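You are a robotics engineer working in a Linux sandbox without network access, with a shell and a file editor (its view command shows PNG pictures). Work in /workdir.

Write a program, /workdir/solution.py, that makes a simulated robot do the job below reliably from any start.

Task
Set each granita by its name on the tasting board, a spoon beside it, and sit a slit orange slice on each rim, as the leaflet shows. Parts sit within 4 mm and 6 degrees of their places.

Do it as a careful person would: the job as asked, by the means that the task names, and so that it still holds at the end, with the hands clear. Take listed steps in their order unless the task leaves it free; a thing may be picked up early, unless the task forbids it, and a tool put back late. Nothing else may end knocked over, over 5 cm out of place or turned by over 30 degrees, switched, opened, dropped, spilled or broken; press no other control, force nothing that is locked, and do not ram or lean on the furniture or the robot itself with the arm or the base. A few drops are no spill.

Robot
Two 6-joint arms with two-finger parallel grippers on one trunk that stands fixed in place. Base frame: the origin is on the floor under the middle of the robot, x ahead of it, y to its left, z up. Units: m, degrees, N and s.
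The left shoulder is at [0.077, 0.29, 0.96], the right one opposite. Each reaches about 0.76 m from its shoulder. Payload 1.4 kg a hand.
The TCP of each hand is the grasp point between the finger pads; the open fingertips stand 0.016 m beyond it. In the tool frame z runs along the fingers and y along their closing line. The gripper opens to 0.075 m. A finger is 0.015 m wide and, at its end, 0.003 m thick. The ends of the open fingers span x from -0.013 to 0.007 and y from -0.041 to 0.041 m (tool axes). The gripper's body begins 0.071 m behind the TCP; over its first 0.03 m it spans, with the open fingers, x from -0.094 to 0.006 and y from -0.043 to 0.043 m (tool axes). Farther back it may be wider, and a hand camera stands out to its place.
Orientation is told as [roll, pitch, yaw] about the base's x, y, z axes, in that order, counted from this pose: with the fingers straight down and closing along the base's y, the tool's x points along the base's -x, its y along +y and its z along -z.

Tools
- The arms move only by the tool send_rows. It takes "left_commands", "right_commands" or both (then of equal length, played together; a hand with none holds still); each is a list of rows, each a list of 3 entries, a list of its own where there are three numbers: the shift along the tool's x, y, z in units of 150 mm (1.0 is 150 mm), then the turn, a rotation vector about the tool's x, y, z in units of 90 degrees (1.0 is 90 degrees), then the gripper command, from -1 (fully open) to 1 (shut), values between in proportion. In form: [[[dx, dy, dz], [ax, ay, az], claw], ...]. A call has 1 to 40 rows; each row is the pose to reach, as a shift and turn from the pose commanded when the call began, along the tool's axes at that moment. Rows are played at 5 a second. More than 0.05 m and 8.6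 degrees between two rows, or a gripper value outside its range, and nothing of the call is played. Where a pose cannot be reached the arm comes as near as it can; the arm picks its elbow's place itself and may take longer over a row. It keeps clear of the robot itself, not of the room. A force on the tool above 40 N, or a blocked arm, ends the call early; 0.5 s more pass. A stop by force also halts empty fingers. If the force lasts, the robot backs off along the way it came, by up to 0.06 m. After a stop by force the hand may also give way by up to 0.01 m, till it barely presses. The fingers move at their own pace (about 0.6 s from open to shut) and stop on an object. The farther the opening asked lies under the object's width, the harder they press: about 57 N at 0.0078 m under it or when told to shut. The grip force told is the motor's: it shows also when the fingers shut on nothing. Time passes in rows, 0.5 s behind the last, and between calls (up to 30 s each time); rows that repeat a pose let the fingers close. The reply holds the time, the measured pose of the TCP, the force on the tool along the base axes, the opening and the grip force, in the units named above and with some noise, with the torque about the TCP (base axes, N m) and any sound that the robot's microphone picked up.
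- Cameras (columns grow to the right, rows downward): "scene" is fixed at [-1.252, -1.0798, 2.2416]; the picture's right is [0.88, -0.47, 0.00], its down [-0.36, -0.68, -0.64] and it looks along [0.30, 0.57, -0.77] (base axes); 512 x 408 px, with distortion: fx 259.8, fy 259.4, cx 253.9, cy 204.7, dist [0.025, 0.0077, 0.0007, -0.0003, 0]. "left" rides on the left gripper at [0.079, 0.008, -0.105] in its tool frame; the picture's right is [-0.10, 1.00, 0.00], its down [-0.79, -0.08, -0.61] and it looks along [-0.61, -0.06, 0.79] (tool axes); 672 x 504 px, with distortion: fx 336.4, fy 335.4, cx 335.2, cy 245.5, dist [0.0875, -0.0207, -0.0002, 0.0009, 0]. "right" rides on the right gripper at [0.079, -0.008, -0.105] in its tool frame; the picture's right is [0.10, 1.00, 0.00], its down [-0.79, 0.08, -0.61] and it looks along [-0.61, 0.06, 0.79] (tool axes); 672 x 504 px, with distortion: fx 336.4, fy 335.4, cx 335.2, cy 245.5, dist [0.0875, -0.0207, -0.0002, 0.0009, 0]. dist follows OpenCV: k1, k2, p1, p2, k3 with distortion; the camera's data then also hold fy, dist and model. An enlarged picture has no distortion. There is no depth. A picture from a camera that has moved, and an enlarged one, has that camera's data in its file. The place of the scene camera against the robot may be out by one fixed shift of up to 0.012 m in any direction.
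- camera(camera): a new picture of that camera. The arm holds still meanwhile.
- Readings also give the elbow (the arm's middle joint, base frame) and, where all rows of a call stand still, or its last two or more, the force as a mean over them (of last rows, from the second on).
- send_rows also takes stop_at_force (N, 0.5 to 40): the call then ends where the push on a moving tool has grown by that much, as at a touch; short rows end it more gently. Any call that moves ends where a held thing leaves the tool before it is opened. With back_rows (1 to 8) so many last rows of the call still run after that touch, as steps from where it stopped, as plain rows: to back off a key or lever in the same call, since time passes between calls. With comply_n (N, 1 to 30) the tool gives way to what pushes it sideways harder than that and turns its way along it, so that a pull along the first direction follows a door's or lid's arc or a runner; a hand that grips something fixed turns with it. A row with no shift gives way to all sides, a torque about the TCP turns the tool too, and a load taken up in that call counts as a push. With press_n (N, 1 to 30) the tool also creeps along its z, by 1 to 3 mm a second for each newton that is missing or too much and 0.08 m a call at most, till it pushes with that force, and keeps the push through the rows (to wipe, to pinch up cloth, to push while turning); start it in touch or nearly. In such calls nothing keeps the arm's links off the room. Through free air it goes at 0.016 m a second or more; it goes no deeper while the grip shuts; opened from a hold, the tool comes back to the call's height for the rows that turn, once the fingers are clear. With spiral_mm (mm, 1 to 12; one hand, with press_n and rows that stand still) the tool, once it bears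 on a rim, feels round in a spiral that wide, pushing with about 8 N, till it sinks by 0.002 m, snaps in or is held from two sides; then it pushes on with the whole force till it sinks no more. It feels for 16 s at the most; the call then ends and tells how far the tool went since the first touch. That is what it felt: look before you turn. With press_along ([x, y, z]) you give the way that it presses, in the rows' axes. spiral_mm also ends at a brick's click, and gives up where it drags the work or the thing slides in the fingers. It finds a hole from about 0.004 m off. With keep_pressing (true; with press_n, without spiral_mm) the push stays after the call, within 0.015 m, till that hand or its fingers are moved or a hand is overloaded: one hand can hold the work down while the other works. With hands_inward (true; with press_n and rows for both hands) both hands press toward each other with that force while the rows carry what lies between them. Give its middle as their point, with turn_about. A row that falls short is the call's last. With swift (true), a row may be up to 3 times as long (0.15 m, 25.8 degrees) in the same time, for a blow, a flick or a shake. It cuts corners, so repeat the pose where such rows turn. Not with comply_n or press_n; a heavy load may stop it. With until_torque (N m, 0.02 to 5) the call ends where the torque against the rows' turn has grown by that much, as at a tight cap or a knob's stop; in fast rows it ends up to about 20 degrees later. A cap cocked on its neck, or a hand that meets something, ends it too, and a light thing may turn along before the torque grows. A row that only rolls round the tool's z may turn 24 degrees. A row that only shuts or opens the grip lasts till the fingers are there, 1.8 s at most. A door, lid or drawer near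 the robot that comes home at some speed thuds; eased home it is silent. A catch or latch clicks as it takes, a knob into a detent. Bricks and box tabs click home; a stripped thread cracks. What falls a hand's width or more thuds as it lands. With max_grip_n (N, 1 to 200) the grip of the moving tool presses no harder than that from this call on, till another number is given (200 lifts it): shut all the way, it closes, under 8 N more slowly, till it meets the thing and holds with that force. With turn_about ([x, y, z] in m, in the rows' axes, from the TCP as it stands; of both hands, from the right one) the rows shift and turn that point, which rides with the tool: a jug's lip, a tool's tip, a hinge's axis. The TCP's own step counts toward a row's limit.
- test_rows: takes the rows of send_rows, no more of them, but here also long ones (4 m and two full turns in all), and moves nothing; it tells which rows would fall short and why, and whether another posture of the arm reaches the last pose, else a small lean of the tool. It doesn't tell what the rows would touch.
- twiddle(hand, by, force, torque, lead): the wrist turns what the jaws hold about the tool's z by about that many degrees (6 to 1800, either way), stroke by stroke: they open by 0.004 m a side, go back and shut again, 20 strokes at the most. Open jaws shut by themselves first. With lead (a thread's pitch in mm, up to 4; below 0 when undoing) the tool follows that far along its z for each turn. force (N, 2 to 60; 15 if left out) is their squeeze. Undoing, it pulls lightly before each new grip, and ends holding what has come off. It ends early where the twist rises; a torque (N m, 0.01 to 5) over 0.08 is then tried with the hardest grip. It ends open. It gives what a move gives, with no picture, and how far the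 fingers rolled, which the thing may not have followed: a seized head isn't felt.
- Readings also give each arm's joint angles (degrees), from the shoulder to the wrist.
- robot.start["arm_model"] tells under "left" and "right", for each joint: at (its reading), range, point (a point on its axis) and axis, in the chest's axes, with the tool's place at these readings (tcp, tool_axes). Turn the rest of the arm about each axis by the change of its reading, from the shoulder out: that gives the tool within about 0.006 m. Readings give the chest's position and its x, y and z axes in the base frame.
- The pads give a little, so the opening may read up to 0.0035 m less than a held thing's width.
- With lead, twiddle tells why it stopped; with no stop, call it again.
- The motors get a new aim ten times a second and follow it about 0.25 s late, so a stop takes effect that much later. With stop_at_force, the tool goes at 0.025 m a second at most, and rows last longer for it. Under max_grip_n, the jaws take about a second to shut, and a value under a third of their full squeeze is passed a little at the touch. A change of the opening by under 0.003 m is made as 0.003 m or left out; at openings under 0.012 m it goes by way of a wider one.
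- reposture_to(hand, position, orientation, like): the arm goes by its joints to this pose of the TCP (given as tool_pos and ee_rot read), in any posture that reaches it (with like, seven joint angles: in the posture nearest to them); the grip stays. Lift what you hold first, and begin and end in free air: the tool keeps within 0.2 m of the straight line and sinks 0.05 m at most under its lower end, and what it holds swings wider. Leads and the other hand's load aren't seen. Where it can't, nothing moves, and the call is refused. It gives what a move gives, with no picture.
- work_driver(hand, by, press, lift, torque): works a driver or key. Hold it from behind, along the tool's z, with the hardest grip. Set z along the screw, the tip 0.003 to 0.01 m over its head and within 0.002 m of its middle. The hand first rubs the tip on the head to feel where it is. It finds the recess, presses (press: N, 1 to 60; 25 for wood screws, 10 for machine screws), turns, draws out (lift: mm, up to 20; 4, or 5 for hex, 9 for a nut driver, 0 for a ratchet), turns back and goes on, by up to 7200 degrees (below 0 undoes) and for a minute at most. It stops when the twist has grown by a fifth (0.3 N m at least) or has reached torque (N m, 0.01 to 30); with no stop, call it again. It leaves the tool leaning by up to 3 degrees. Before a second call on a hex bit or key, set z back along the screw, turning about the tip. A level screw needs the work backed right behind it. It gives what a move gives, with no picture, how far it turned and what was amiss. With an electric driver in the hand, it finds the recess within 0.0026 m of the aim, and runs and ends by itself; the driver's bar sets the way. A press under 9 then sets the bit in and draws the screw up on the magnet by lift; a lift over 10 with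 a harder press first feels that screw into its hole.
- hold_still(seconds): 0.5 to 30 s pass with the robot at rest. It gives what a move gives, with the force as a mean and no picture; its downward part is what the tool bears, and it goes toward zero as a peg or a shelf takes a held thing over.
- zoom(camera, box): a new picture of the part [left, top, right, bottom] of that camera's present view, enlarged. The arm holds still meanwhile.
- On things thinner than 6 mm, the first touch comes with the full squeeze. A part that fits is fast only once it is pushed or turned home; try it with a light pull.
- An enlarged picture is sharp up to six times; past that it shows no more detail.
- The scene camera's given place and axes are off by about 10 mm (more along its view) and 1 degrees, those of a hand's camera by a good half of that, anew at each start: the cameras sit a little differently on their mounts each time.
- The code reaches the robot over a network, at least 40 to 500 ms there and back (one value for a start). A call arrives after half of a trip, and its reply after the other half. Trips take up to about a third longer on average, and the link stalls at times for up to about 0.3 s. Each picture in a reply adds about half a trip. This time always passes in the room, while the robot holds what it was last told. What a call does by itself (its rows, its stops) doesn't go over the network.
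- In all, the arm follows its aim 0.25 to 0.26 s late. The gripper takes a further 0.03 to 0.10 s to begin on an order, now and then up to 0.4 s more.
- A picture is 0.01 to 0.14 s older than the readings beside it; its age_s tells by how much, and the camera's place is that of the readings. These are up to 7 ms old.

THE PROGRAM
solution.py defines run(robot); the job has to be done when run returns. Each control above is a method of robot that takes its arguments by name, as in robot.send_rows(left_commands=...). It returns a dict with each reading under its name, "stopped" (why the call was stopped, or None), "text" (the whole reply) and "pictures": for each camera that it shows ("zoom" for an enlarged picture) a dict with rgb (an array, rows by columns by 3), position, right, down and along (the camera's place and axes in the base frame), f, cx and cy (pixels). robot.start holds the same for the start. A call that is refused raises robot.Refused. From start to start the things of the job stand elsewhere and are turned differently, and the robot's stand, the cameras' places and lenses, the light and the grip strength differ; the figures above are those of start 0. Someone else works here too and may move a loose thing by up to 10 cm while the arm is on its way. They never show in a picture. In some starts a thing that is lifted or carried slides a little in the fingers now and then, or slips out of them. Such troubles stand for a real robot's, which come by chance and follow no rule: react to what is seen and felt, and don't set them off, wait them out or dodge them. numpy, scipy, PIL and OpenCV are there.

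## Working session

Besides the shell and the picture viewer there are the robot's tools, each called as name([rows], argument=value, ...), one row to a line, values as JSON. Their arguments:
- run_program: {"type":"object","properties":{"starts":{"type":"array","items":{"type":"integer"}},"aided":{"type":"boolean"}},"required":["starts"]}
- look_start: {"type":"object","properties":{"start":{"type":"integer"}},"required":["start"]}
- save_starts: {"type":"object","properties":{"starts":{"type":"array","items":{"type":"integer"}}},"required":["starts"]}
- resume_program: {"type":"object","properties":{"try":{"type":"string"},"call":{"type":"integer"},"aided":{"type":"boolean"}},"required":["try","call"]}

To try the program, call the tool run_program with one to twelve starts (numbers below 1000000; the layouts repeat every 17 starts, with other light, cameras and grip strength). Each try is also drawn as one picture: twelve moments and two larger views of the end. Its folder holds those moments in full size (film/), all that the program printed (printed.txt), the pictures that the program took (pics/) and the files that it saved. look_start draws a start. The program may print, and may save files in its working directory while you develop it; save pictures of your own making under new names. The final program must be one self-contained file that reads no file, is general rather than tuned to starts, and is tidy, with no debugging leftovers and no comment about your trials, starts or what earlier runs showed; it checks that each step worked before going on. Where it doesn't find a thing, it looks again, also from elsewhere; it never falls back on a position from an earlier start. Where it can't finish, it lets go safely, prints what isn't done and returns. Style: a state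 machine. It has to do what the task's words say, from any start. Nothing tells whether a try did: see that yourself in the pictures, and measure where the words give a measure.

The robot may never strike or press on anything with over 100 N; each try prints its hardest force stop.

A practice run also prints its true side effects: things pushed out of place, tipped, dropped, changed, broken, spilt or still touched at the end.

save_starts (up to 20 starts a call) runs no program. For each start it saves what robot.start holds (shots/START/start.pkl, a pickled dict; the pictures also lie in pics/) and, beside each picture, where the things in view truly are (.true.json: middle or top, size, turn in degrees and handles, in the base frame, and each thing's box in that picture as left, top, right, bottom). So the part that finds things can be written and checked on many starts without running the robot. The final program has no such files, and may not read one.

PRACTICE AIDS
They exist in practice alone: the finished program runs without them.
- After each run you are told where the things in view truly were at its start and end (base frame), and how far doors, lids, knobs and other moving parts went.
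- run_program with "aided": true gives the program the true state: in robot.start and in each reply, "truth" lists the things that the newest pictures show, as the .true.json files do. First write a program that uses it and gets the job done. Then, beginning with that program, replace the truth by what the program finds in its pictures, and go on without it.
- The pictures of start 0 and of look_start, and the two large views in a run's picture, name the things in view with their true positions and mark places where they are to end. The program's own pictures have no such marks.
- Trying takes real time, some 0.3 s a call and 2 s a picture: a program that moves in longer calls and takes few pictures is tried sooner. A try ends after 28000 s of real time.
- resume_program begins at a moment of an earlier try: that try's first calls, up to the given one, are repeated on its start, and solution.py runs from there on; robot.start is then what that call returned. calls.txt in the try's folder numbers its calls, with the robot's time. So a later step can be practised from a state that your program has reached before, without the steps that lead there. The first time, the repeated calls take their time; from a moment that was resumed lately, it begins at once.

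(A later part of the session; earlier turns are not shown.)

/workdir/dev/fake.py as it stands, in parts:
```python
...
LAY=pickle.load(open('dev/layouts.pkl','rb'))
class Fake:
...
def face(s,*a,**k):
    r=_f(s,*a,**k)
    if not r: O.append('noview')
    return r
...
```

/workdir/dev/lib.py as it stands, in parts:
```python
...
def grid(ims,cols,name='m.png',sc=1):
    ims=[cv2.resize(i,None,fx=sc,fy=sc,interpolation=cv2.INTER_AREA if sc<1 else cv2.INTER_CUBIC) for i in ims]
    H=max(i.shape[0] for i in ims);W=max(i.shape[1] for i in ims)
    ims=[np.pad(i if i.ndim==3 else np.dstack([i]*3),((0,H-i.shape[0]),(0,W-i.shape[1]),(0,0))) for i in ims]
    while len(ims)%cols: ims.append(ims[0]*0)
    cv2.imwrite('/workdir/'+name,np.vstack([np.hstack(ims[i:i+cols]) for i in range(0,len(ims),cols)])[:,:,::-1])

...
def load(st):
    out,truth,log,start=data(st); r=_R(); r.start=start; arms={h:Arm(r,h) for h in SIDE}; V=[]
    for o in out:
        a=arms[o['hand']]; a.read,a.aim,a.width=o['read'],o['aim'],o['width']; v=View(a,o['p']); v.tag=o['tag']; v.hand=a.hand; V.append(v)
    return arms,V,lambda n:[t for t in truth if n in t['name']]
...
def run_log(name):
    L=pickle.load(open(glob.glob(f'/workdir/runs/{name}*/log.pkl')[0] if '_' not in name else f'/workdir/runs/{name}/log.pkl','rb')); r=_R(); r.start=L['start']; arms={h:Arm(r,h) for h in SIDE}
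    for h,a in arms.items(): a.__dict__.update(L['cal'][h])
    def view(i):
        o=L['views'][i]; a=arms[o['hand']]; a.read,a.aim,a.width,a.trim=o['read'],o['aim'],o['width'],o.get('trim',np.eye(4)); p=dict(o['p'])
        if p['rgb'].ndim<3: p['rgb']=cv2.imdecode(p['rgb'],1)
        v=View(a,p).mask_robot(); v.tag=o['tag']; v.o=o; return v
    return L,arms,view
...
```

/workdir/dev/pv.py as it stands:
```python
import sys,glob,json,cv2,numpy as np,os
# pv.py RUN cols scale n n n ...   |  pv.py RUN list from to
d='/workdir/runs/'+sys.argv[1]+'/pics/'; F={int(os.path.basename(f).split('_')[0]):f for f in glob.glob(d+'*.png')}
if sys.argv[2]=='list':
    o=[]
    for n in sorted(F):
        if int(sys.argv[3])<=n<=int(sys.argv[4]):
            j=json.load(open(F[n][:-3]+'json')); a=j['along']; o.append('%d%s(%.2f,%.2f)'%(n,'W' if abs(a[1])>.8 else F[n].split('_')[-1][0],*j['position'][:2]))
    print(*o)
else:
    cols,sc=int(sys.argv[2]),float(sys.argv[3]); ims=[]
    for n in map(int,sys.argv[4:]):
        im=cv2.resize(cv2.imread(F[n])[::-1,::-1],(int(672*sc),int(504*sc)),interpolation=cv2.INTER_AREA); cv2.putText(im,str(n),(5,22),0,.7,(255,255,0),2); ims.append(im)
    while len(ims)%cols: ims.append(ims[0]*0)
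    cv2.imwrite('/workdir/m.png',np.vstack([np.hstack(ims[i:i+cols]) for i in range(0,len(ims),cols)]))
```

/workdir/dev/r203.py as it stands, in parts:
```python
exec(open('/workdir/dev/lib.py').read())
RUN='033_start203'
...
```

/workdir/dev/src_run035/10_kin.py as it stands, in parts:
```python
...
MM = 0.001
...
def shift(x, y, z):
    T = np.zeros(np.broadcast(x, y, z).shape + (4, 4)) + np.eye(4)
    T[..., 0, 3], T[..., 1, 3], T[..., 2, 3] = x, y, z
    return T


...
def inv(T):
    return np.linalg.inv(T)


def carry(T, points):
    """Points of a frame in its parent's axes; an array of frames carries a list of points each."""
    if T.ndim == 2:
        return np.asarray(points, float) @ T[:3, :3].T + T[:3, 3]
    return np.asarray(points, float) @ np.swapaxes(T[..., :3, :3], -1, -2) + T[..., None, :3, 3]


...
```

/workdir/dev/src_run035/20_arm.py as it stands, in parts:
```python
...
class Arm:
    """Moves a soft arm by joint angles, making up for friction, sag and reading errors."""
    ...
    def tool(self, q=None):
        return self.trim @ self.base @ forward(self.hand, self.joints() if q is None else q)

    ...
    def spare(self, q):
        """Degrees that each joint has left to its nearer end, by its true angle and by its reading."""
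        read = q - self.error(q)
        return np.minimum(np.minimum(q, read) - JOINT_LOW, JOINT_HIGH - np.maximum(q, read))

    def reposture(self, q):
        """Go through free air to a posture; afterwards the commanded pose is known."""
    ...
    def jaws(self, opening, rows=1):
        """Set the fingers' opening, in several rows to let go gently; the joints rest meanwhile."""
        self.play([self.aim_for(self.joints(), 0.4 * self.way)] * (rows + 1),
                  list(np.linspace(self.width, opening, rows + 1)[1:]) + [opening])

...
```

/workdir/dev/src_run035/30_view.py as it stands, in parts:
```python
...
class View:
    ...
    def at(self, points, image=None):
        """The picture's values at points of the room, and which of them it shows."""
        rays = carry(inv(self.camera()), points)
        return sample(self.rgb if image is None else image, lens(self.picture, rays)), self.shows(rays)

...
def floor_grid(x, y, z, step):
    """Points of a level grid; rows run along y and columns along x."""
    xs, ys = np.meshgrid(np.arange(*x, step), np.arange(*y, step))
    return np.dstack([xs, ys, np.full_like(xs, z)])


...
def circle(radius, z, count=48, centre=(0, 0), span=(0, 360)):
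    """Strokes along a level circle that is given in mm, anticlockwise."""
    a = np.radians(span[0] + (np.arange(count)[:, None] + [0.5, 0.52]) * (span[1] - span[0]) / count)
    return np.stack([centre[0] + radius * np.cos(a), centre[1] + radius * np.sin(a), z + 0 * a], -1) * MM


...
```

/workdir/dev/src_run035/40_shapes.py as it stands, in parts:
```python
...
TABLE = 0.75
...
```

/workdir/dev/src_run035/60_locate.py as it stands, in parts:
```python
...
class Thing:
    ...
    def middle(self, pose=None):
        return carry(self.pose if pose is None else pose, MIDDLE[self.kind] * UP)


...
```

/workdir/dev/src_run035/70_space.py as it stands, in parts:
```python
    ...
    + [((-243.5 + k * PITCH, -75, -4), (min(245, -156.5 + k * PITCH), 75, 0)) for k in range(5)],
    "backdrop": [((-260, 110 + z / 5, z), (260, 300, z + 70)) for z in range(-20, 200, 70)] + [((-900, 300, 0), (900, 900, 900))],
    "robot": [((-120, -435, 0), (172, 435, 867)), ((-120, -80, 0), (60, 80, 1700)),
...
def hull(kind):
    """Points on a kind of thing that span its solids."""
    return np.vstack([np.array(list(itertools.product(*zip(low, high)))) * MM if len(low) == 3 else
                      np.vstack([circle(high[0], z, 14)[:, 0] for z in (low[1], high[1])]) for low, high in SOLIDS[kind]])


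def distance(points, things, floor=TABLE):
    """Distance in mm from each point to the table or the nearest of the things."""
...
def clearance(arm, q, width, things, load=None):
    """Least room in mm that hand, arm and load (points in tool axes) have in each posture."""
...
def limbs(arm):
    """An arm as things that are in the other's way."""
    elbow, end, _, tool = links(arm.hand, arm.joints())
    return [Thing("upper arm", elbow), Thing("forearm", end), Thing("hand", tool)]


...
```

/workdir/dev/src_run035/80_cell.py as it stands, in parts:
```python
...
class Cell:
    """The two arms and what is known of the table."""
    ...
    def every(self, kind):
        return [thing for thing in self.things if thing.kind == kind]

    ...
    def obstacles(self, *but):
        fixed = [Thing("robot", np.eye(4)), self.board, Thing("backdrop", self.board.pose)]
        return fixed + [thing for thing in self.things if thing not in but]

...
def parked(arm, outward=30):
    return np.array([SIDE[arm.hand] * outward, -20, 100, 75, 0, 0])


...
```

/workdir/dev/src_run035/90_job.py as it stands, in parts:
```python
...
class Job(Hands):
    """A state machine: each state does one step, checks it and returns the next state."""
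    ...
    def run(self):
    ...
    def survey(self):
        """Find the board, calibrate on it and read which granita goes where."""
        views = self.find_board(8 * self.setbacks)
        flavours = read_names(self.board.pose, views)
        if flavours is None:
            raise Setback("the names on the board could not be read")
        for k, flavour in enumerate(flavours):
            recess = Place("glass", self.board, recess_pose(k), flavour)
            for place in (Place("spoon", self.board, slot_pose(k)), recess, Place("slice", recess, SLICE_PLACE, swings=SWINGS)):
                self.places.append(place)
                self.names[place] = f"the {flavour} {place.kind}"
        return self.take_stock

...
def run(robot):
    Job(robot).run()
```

```bash
cd /workdir && python3 dev/pv.py 035_start215 4 .52 465 472 483 491 493 496 537 539 541 543 546 552
```

```text
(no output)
```

View /workdir/m.png

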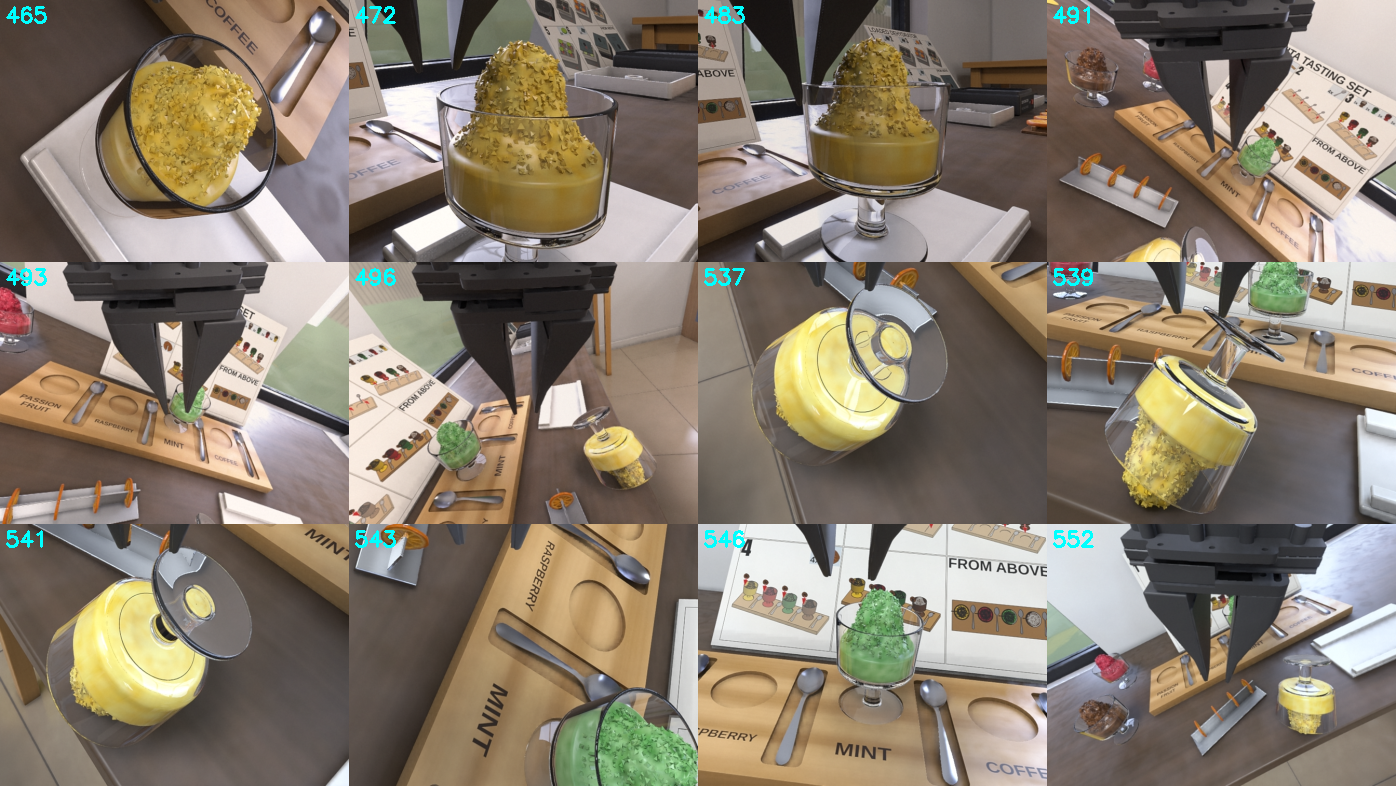

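```bash
cd /workdir; cat dev/fake.py; ls dev
```

```text
# kinematic stand-in: dry-runs planning and routes on the layouts
exec(open('dev/lib.py').read())
LAY=pickle.load(open('dev/layouts.pkl','rb'))
class Fake:
    class Refused(Exception): pass
    def __init__(s,st):
        s.start=pickle.load(open(f'shots/{st}/start.pkl','rb')); s.q={h:Arm(s,h).read for h in SIDE}; s.c={}; s.n=0; s.rows=0; s.p=0; s.w={h:.075 for h in SIDE}
    def rep(s):
        r={'stopped':None};s.n+=1
        for h,q in s.q.items():
            T=forward(h,q);g=SIDE[h]
            r[h+'_joint angles']=[-g*q[0],q[1],0,q[2],q[3],90+g*q[4],g*q[5]];r[h+'_tool_pos']=T[:3,3];r[h+'_ee_rot']=Rotation.from_matrix((T@DOWN)[:3,:3]).as_euler('xyz',degrees=True);r[h+'_gripper_width']=max(.003,s.w[h]);r[h+'_finger_force']=5
        return r
    def reposture_to(s,hand,position,orientation,like):
        s.q[hand]=inverse(hand,move(position)@rz(orientation[2])@ry(orientation[1])@rx(orientation[0])@DOWN);s.c[hand]=s.q[hand].copy();return s.rep()
    def send_rows(s,left_commands=None,right_commands=None,**k):
        h='left' if left_commands else 'right';rows=left_commands or right_commands;T=forward(h,s.c[h]);last=np.eye(4);s.rows+=len(rows)
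        assert len(rows)<=40
        for r in rows:
            v=twist(np.r_[np.array(r[0])*150,np.array(r[1])*90]);d=gap(last,v);assert np.linalg.norm(d[:3])<50 and np.linalg.norm(d[3:])<8.6,d;last=v
            s.c[h]=inverse(h,T@v);a=s.arms[h];c=s.c[h]-(a.aim_for(s.q[h],0)-a.sag-s.q[h]);s.q[h]=np.clip(s.q[h],c-FRICTION,c+FRICTION);s.w[h]=(1-r[2])*.0375
        return s.rep()
def pic(s,box=None): s.robot.p+=1; return s.robot.start['pictures'][s.hand]
Arm.picture=pic
locate=lambda shape,guess,views,*a,**k:(guess,Fit(0,0,.9,.9))
read_names=lambda b,v:list(FLAVOURS)
fit_mount=flavour_at=lambda a,v:None
calibrate=lambda a,v,b:(b,v)
spot_board=lambda v:T[0].pose
def ident(s,v): s.things=T[1:]; [s.look_round(r.middle()) for r in s.every('rest')]
Cell.identify=ident
_tr=Cell.travel
def tr(s,arm,q,room=22,but=None,**k):
    t=time.time(); _tr(s,arm,q,room,but,**k)
    if time.time()-t>3: O.append('slow%.0f'%(time.time()-t))
Cell.travel=tr
_f=Cell.face
def face(s,*a,**k):
    r=_f(s,*a,**k)
    if not r: O.append('noview')
    return r
Cell.face=face
_put=Job.put
def put(s): O.append(s.thing.kind[:2]+(str(s.places.index(s.place)//3) if s.place in s.places else 'b')+s.arm.hand[0]+('%d'%round(bearing(-carry(inv(s.place.support.pose),s.end[:3,3]))) if s.thing.kind=='slice' else '')+'/%d'%np.degrees(np.arccos(-s.arm.tool()[2,2]))); return _put(s)
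Job.put=put
_sl=Hands.slide
def sl(s,arm,g,p,sw): O.append('>%s%d'%(arm.hand[0],round(np.degrees(np.arccos(-p[2,2]))))); _sl(s,arm,g,p,sw)
_pw=Cell.post_watch
def pw(s,point,axis,el):
    r=_pw(s,point,axis,el); a=s.arm.partner; d=(a.tool()@a.mount)[:3,3]-point; O.append('[%.0f,%.0f,%.2f]'%(abs(wrap(2*(bearing(d)-bearing(axis))))/2,np.degrees(np.arcsin(unit(d)[2])),np.linalg.norm(d)) if r else '[NONE]'); return r
Cell.post_watch=pw
Hands.slide=sl
_tu=Job.turn
def tu(s): O.append('TURN'); return _tu(s)
Job.turn=tu
PATIENCE=3
for st in map(int,sys.argv[1:]):
    t0=time.time();T=[Thing(*t) for t in LAY[st]];O=[];r=Fake(st);j=Job(r);r.arms={a.hand:a for a in j.arms};j.run()
    print(st,*O,'calls',r.n,'rows',r.rows,'pics',r.p,'%.0fs'%(time.time()-t0),flush=True)
D.pkl
R.npy
anch.py
ba.py
ba2.py
c1.pkl
c10.pkl
c11.pkl
c12.pkl
c14.pkl
c15.pkl
c2.pkl
c203.pkl
c3.pkl
c5.pkl
c6.pkl
c7.pkl
c9.pkl
cal.py
cases0.pkl
cases8.pkl
ck.py
col.pkl
col.py
det.py
det2.py
e033.txt
e035.txt
e1.py
e2.py
e3.py
e4.py
e5.py
e6.py
e7.py
ed.py
ends.py
exp.py
exp9.py
expl.py
f11.py
f12.py
f13.py
f14.py
f15.py
f16.py
f2.py
f3.py
f4.py
f5.py
fake.py
feas.py
fg.py
fing.pkl
fing.py
fing2.py
fingP.pkl
free.py
free1.pkl
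free10.pkl
free11.pkl
free12.pkl
free14.pkl
free15.pkl
free2.pkl
free3.pkl
free5.pkl
free6.pkl
free7.pkl
free9.pkl
gb.py
geo.py
geo2.py
hg.py
hg2.py
hyp.pkl
hyp.py
id.py
kin.py
kin_old.py
layouts.pkl
lean.py
lib.py
log.py
meas.pkl
meas.py
mv.py
pk.py
pu.py
pv.py
r203.py
r203b.py
r203c.py
r203d.py
replay.py
res.py
res_016_start34.pkl
res_016_start35.pkl
res_016_start37.pkl
res_016_start44.pkl
rs.py
solution_033.py
solution_035.py
sp.py
src_ctx10
src_ctx11
src_ctx5
src_ctx6
src_ctx7
src_ctx8
src_ctx9
src_run032
src_run033
src_run035
t1.py
t10.py
t11.py
t12.py
t13.py
t14.py
t15.py
t16.py
t17.py
t2.py
t3.py
t4.py
t5.py
t6.py
t7.py
t8.py
t9.py
tools.py
trk.py
variants.txt
who.py
x1.py
```

```bash
cd /workdir && cat > dev/carry.py <<'E'
# glass step only: records the carries and how far the glass would fall along them
import sys; ARGS=sys.argv[1:]; sys.argv=sys.argv[:1]
exec(open('dev/fake.py').read())
Cell.inspect=lambda s,t,a=None:(s.face(a,t.middle(),.23,32) if a else 0) or True
Cell.scan=lambda s,j:[]
Cell.look_round=lambda s,j:[]
Job.confirm_neighbours=lambda s,a:None
def fb(s,lift):
    for a in s.arms: a.reposture(parked(a)); a.jaws(.016)
    s.board=Thing('board',T[0].pose); s.arm=s.arms[1]; return []
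Cell.find_board=fb
def ident(s,v):
    s.things=T[1:]
    for p,t in zip(s.places[::3],s.every('spoon')): t.pose=p.pose; s.done[p]=t
Cell.identify=ident
_ch=Job.choose
Job.choose=lambda s:_ch(s) if len(s.done)<8 else None
_fo=Arm.follow; REC=[None]
def fo(s,path,*a,**k):
    if REC[0] is not None: REC[0]+=list((s.tool(np.array(path))@j.hold)[:,:3,3]); ROOM.append(clearance(s,np.array(path),s.width,j.obstacles(j.held)+limbs(s.partner),carry(j.hold,hull('glass'))).min()); SP.append(s.spare(np.array(path)).min())
    return _fo(s,path,*a,**k)
Arm.follow=fo
_tf=Job.transfer
def tf(s):
    REC[0]=[]; t=time.time()
    try: return _tf(s)
    finally: W.append((np.array(REC[0]),[Thing(o.kind,o.pose) for o in s.obstacles(s.thing)],s.arm.hand,time.time()-t)); REC[0]=None
Job.transfer=tf
def top(xy,things):
    z=np.arange(1,112,2); P=np.concatenate([np.broadcast_to(xy[:,None],(len(xy),len(z),2)),np.broadcast_to((TABLE+z*MM)[None,:,None],(len(xy),len(z),1))],2)
    return ((distance(P,things,0)<1)*z).max(axis=1)
def risk(p,things):
    th=[t for t in things if t.kind not in('robot','backdrop','spoon')]
    ring=np.vstack([circle(r,0,n)[:,0,:2] for r,n in((6,8),(12,30),(18,44),(23,50),(28,70))])+p[:2]; h=top(ring,th)
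    fall=(p[2]-TABLE)/MM-h[:8].min(); y=carry(inv(T[0].pose),p)[1]
    return max(np.clip((fall-22)/40,0,1),np.clip((h.max()-h[:8].min()-6)/14,0,1)*.8,1.*(y<-.25))
PATIENCE=6; ims=[]; TOT=[]
for st in map(int,ARGS[1:]):
    T=[Thing(*t) for t in LAY[st%17]]
    if st>=17:
        g=np.random.default_rng(st); G=[t for t in T if t.kind=='glass']; t=G[g.integers(4)]
        for _ in range(99):
            P=shift(*g.uniform(-.07,.07,2),0)@t.pose
            if distance(carry(P,hull('glass')),[o for o in T if o is not t]+[Thing('backdrop',T[0].pose)],0).min()>15 and carry(inv(T[0].pose),P[:3,3])[1]>-.22: t.pose=P; break
    O=[];W=[];ROOM=[];SP=[];r=Fake(st%17);j=Job(r);r.arms={a.hand:a for a in j.arms};T0=[Thing(t.kind,t.pose) for t in T];j.run()
    im=np.full((300,560,3),255,np.uint8); I=inv(T[0].pose); px=lambda p:(carry(I,p)[...,:2]*[500,-500]+[280,80]).astype(np.int32)
    for t in T0+[t for t in T if t.kind=='glass']:
        if t.kind!='spoon': cv2.polylines(im,[cv2.convexHull(px(carry(t.pose,hull(t.kind))))],True,(120,120,120),1)
    R=[np.array([risk(p,th) for p in w]) for w,th,*_ in W]
    for k,((w,*_),rr) in enumerate(zip(W,R)):
        for p,x in zip(w,rr): cv2.circle(im,tuple(px(p).tolist()),2,(int(255*x),int(170*(1-x)),0),-1)
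        if len(w): cv2.putText(im,str(k),tuple(px(w[0]).tolist()),0,.5,(0,0,255),1)
    a=np.concatenate(R); TOT.append((a.sum(),len(a))); cv2.putText(im,'%d: %.0f/%d'%(st,a.sum(),len(a)),(5,20),0,.6,(0,0,0),1); ims.append(im)
    print(st,*O,*['%.0f/%d'%(x.sum(),len(x)) for x in R],'room%.0f spare%.0f cpu%.1f'%(min(ROOM),min(SP),max(w[3] for w in W)),flush=True)
print('total',np.sum(TOT,0)); pickle.dump(ims,open(f'/tmp/carry{ARGS[0]}.pkl','wb'))
E
cat > cy.sh <<'E'
#!/bin/bash
cd /workdir; export OMP_NUM_THREADS=1; o=${1:-0}
python3 dev/carry.py a $(seq $o $((o+8))) > /tmp/ca.txt 2>&1 & python3 dev/carry.py b $(seq $((o+9)) $((o+16))) > /tmp/cb.txt 2>&1; wait; cat /tmp/ca.txt /tmp/cb.txt
python3 -c "
exec(open('dev/lib.py').read())
grid([i[:240] for i in sum((pickle.load(open(f'/tmp/carry{k}.pkl','rb')) for k in 'ab'),[])],3,sc=.9)"
E
chmod +x cy.sh; time ./cy.sh
```

```text
0 gl0r/59 slow4 glbl/45 slow5 gl1l/54 gl2r/55 gl3r/34 7/83 16/69 18/79 4/63 8/53 room11 spare23 cpu4.8
1 slow4 gl0r/34 slow3 gl2r/35 slow6 gl3l/60 slow5 gl1l/65 8/133 8/63 33/102 12/93 room15 spare19 cpu6.4
2 slow3 gl0r/64 slow5 glbl/39 slow9 gl1l/49 gl2r/45 gl3r/34 9/98 5/94 37/89 4/50 7/50 room11 spare22 cpu9.3
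3 glbr/35 gl2r/54 gl0l/55 slow8 gl3r/60 slow4 gl1l/64 2/38 4/43 7/40 18/91 13/79 room13 spare26 cpu7.8
4 slow4 gl0r/64 gl2r/45 slow11 gl3r/60 slow3 gl1l/54 6/83 4/40 33/95 13/68 room16 spare30 cpu11.2
5 slow8 glbl/49 gl1l/60 gl3r/39 slow5 gl0r/54 slow4 gl2r/40 30/100 5/54 8/55 27/95 16/62 room10 spare24 cpu7.7
6 glbr/35 gl0l/40 gl2r/44 slow17 gl3r/60 slow6 gl1l/54 3/32 7/39 5/41 33/101 19/81 room13 spare35 cpu17.4
7 glbr/35 gl0l/39 gl2r/60 slow5 glbl/35 slow7 gl1l/59 gl3r/39 4/31 6/41 5/67 20/71 19/106 7/47 room11 spare23 cpu7.3
8 slow3 gl0r/64 gl2r/45 slow17 gl3r/55 slow5 gl1l/54 7/78 4/38 27/95 18/75 room16 spare28 cpu17.6
total [ 548.66 3005.  ]
9 glbr/35 gl2r/60 gl0l/40 slow3 glbl/34 slow6 gl1l/49 gl3r/39 3/38 4/62 9/45 5/73 14/115 8/54 room10 spare36 cpu6.3
10 glbr/35 gl0l/50 gl2r/60 glbl/35 slow4 gl1l/54 gl3r/54 3/43 8/47 4/39 19/59 16/86 8/52 room10 spare27 cpu4.1
11 glbr/35 gl0l/50 gl2r/60 slow6 glbl/49 slow6 gl1l/64 gl3r/49 2/29 8/50 4/40 24/75 16/120 7/53 room11 spare23 cpu6.3
12 slow4 gl0r/64 gl2r/40 slow7 gl3r/55 slow4 gl1l/50 7/90 4/38 25/74 16/78 room16 spare21 cpu7.1
13 glbr/35 gl0l/40 slow8 gl1l/55 gl2r/44 slow11 gl3r/60 3/29 7/45 31/116 4/53 9/105 room13 spare30 cpu10.9
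14 slow3 gl1l/60 slow5 gl0r/54 gl2r/65 slow15 gl3r/55 9/46 26/89 4/76 23/120 room16 spare15 cpu15.0
15 glbr/35 gl0l/50 gl2r/59 slow13 gl3r/60 slow3 gl1l/59 3/29 8/46 4/64 54/119 17/70 room13 spare32 cpu12.6
16 glbr/35 gl0l/50 gl2r/45 slow5 glbl/49 slow8 gl1l/50 gl3r/39 3/31 8/48 4/47 24/64 22/104 8/52 room11 spare38 cpu8.6
total [ 488.74 2713.  ]
real	6m12.334s
user	11m24.165s
sys	0m7.670s
```

View /workdir/m.png

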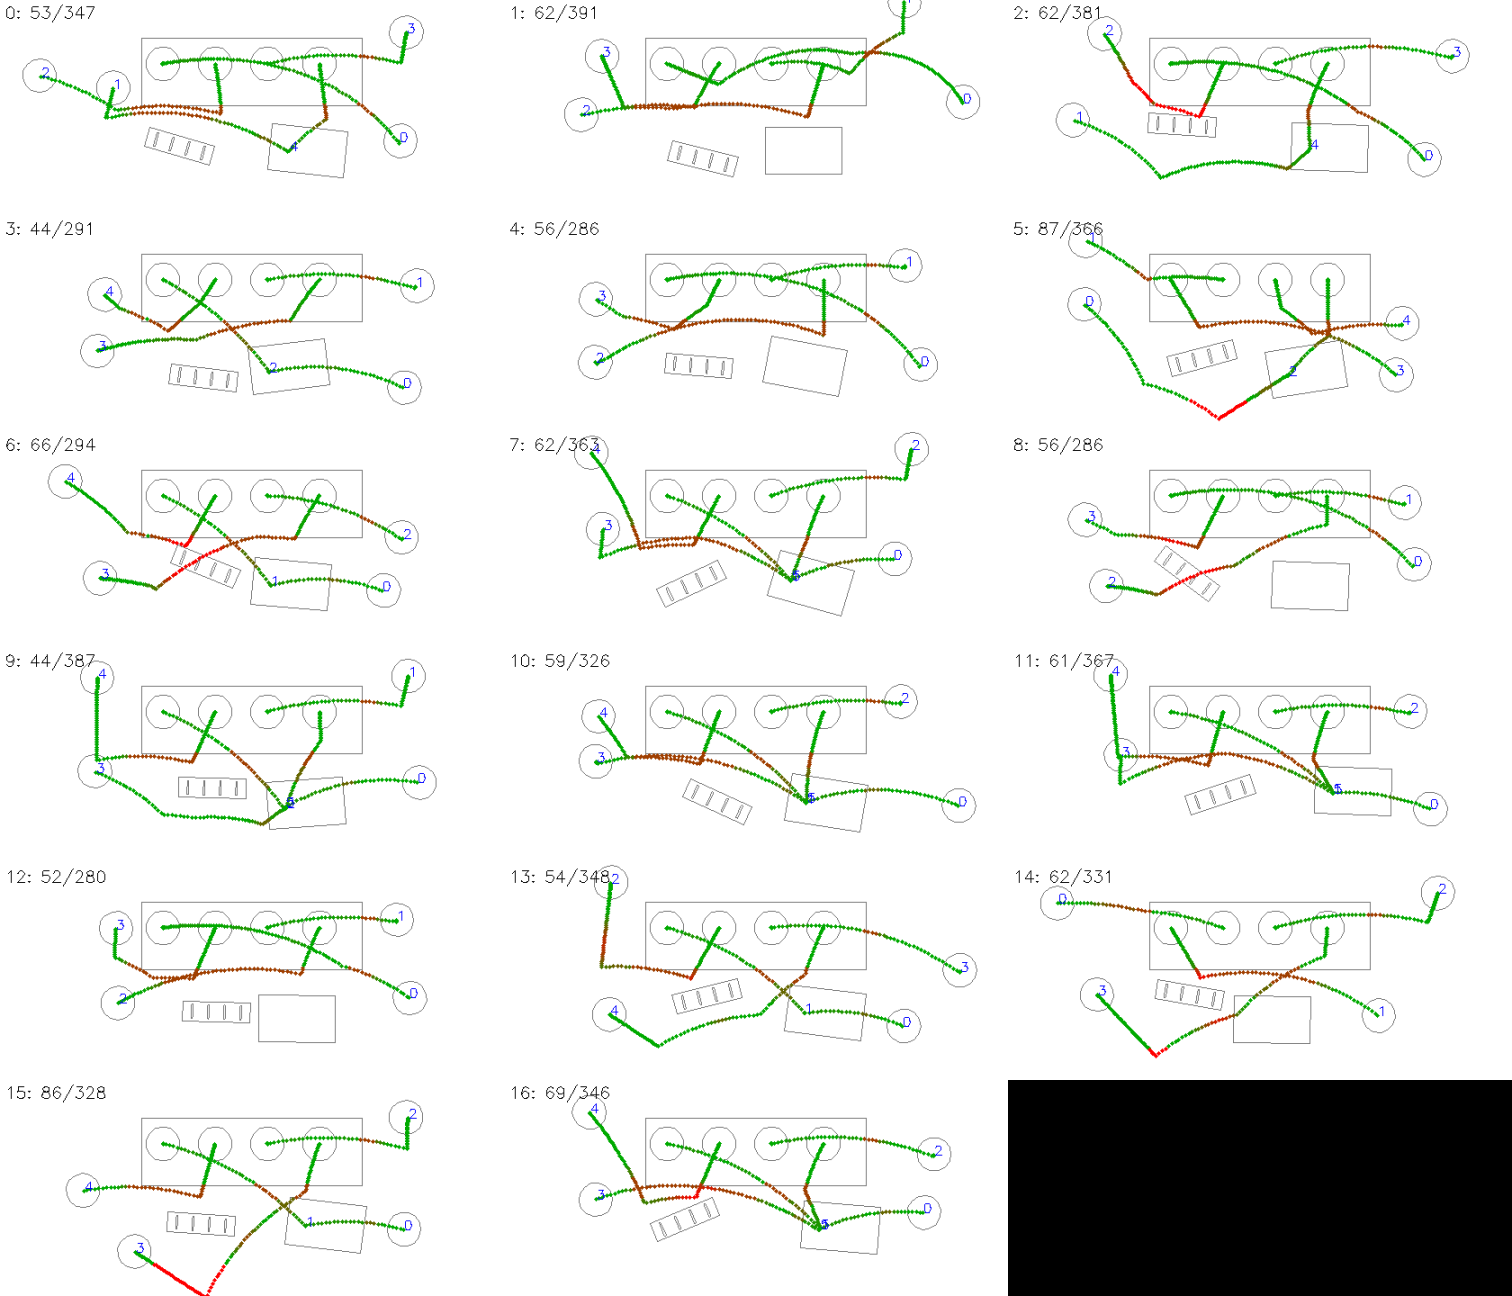

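```bash
cd /workdir && cat > dev/ends2.py <<'E'
import numpy as np,sys
np.set_printoptions(precision=2,suppress=True,linewidth=170); E=[]
for l in sum((open(f).readlines() for f in sys.argv[1:]),[]):
    s,b,*parts=[np.array(p.split(),float) for p in l.split('|')]; parts=[p.reshape(-1,2)-b[:2] for p in parts]
    if min(map(len,parts))<4: continue
    def errs(yaw):
        a=np.radians(yaw); R=np.array([[np.cos(a),-np.sin(a)],[np.sin(a),np.cos(a)]])
        return np.array([(p@R)[np.argsort((p@R)[:,0])]-[(n[0]+116*k,n[1]) for k in range(4)] for p,n in zip(parts,((-198,18),(-142,0),(-234.6,18)))])
    y=min(b[2]+np.arange(-.5,.51,.02),key=lambda y:sum(w*np.sum(e**2) for w,e in zip((3,1),errs(y))))
    if np.abs(errs(y)).max()<8: E.append(errs(y))
E=np.array(E)
for k,n in enumerate(('glass','spoon','slice')): print(n,'x',E[:,k,:,0].mean(0),E[:,k,:,0].std(0),'y',E[:,k,:,1].mean(0),E[:,k,:,1].std(0))
D=E[:,2]-E[:,0]; print('rel',D.mean(0).T,D.std(0).T,np.sort(D[...,1].ravel())[[0,1,2,3,-4,-3,-2,-1]],np.sort(E[:,2,:,1].ravel())[[0,1,2,3,-4,-3,-2,-1]])
E
python3 dev/ends2.py dev/e033.txt dev/e035.txt; python3 dev/t16.py 031 032
```

```text
glass x [-0.46 -0.24  0.02 -0.21] [0.64 0.78 0.8  0.7 ] y [-0.84 -0.82 -1.22 -1.17] [0.51 0.6  0.71 0.54]
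spoon x [ 0.16 -0.28  0.13  0.03] [1.14 0.89 1.03 0.9 ] y [ 0.25  0.03 -0.23 -0.12] [1.2  1.35 0.96 0.96]
slice x [-0.58 -0.41 -0.1  -0.35] [0.75 0.8  0.77 0.83] y [-0.39 -0.72 -0.48 -0.21] [1.17 1.55 1.11 1.08]
rel [[-0.12 -0.16 -0.12 -0.14]
 [ 0.45  0.1   0.74  0.96]] [[0.45 0.43 0.45 0.42]
 [1.06 1.19 0.96 1.07]] [-1.82 -1.82 -1.39 -1.38  2.61  2.65  2.68  2.86] [-3.41 -2.99 -2.85 -2.84  1.84  1.87  2.06  3.76]
3 0.13; 11 -0.52; 16 0.52; 0 -0.31; 5 0.04; 6 0.11; 7 -0.12; 8 -0.55; 9 0.30; 12 0.08; 13 -0.26; 14 0.27; 16 0.40; 0 -0.29; 1 0.41; 2 -0.02; 5 0.09; 6 0.17; 8 -0.37; 10 0.33; 13 -0.04; 15 -0.54; 3 0.17; 11 -0.44; 
spoon 0 96 meas-true [-0.27  0.1   1.12] [0.42 0.46 0.21] true-nom [0.33 0.22 0.  ] [0.96 1.19 0.  ] [2.71 2.73 3.05 3.07 3.19 3.25] [-2.27 -1.93 -1.83  2.49  2.52  3.09]
spoon 1 92 meas-true [-0.51 -0.47  1.85] [0.6  0.66 0.65] true-nom [0.37 0.13 0.  ] [0.97 1.2  0.  ] [2.69 2.71 2.73 3.05 3.07 3.25] [-1.93 -1.93 -1.83  2.46  2.52  3.09]
glass 0 95 meas-true [-0.24  1.33 -0.35] [0.61 0.62 0.38] true-nom [ 0.29 -0.71  0.  ] [0.67 0.67 0.  ] [1.86 1.88 1.92 1.97 1.97 2.11] [-2.09 -1.95 -1.79  0.82  1.35  1.44]
glass 1 92 meas-true [-0.3   1.48 -0.71] [0.51 0.55 0.38] true-nom [-0.12 -0.83  0.  ] [0.72 0.76 0.  ] [1.97 2.02 2.08 2.14 2.18 2.24] [-2.2  -1.95 -1.95  0.82  0.87  1.44]
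slice 0 92 meas-true [-0.08  0.6  -0.09] [0.73 0.75 0.28] true-nom [-0.19 -0.42  0.  ] [0.76 1.71 0.  ] [3.16 3.23 3.36 3.37 3.42 3.48] [-3.36 -3.26 -3.25  3.01  3.02  3.07]
slice 1 92 meas-true [-0.07 -0.18  0.67] [0.69 0.88 0.73] true-nom [-0.2  -0.38  0.  ] [0.76 1.74 0.  ] [3.16 3.23 3.36 3.37 3.42 3.48] [-3.36 -3.26 -3.25  3.01  3.02  3.07]
```

```bash
cd /workdir && cat > dev/edge.py <<'E'
exec(open('/workdir/dev/lib.py').read())
ims=[]
for name in ['032_start102','032_start103','032_start104','032_start107','032_start110','032_start117','031_start94','031_start99']:
    L,arms,view=run_log(name); g=carry(L['board'],floor_grid((-.45,.45),(-.36,.1),-.018,.00125)); acc=[]
    for i,o in enumerate(L['views'][:45]):
        if o['tag'].startswith('take_stock'):
            rgb,s=view(i).at(g); acc.append(np.where(s[...,None],rgb,np.nan))
    im=np.ascontiguousarray(np.nan_to_num(np.nanmedian(acc,0)).astype(np.uint8)[::-1])
    for y in (-200,-250,-300): im[int((100-y)/1.25),::4]=(0,255,0)
    cv2.putText(im,str(int(name.split('start')[1])%17),(5,22),0,.8,(0,255,255),2); ims.append(im)
grid(ims,2,sc=.9)
E
python3 dev/edge.py 2>&1 | grep -v -i -e warn -e nanmedian
```

```text
(no output)
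```

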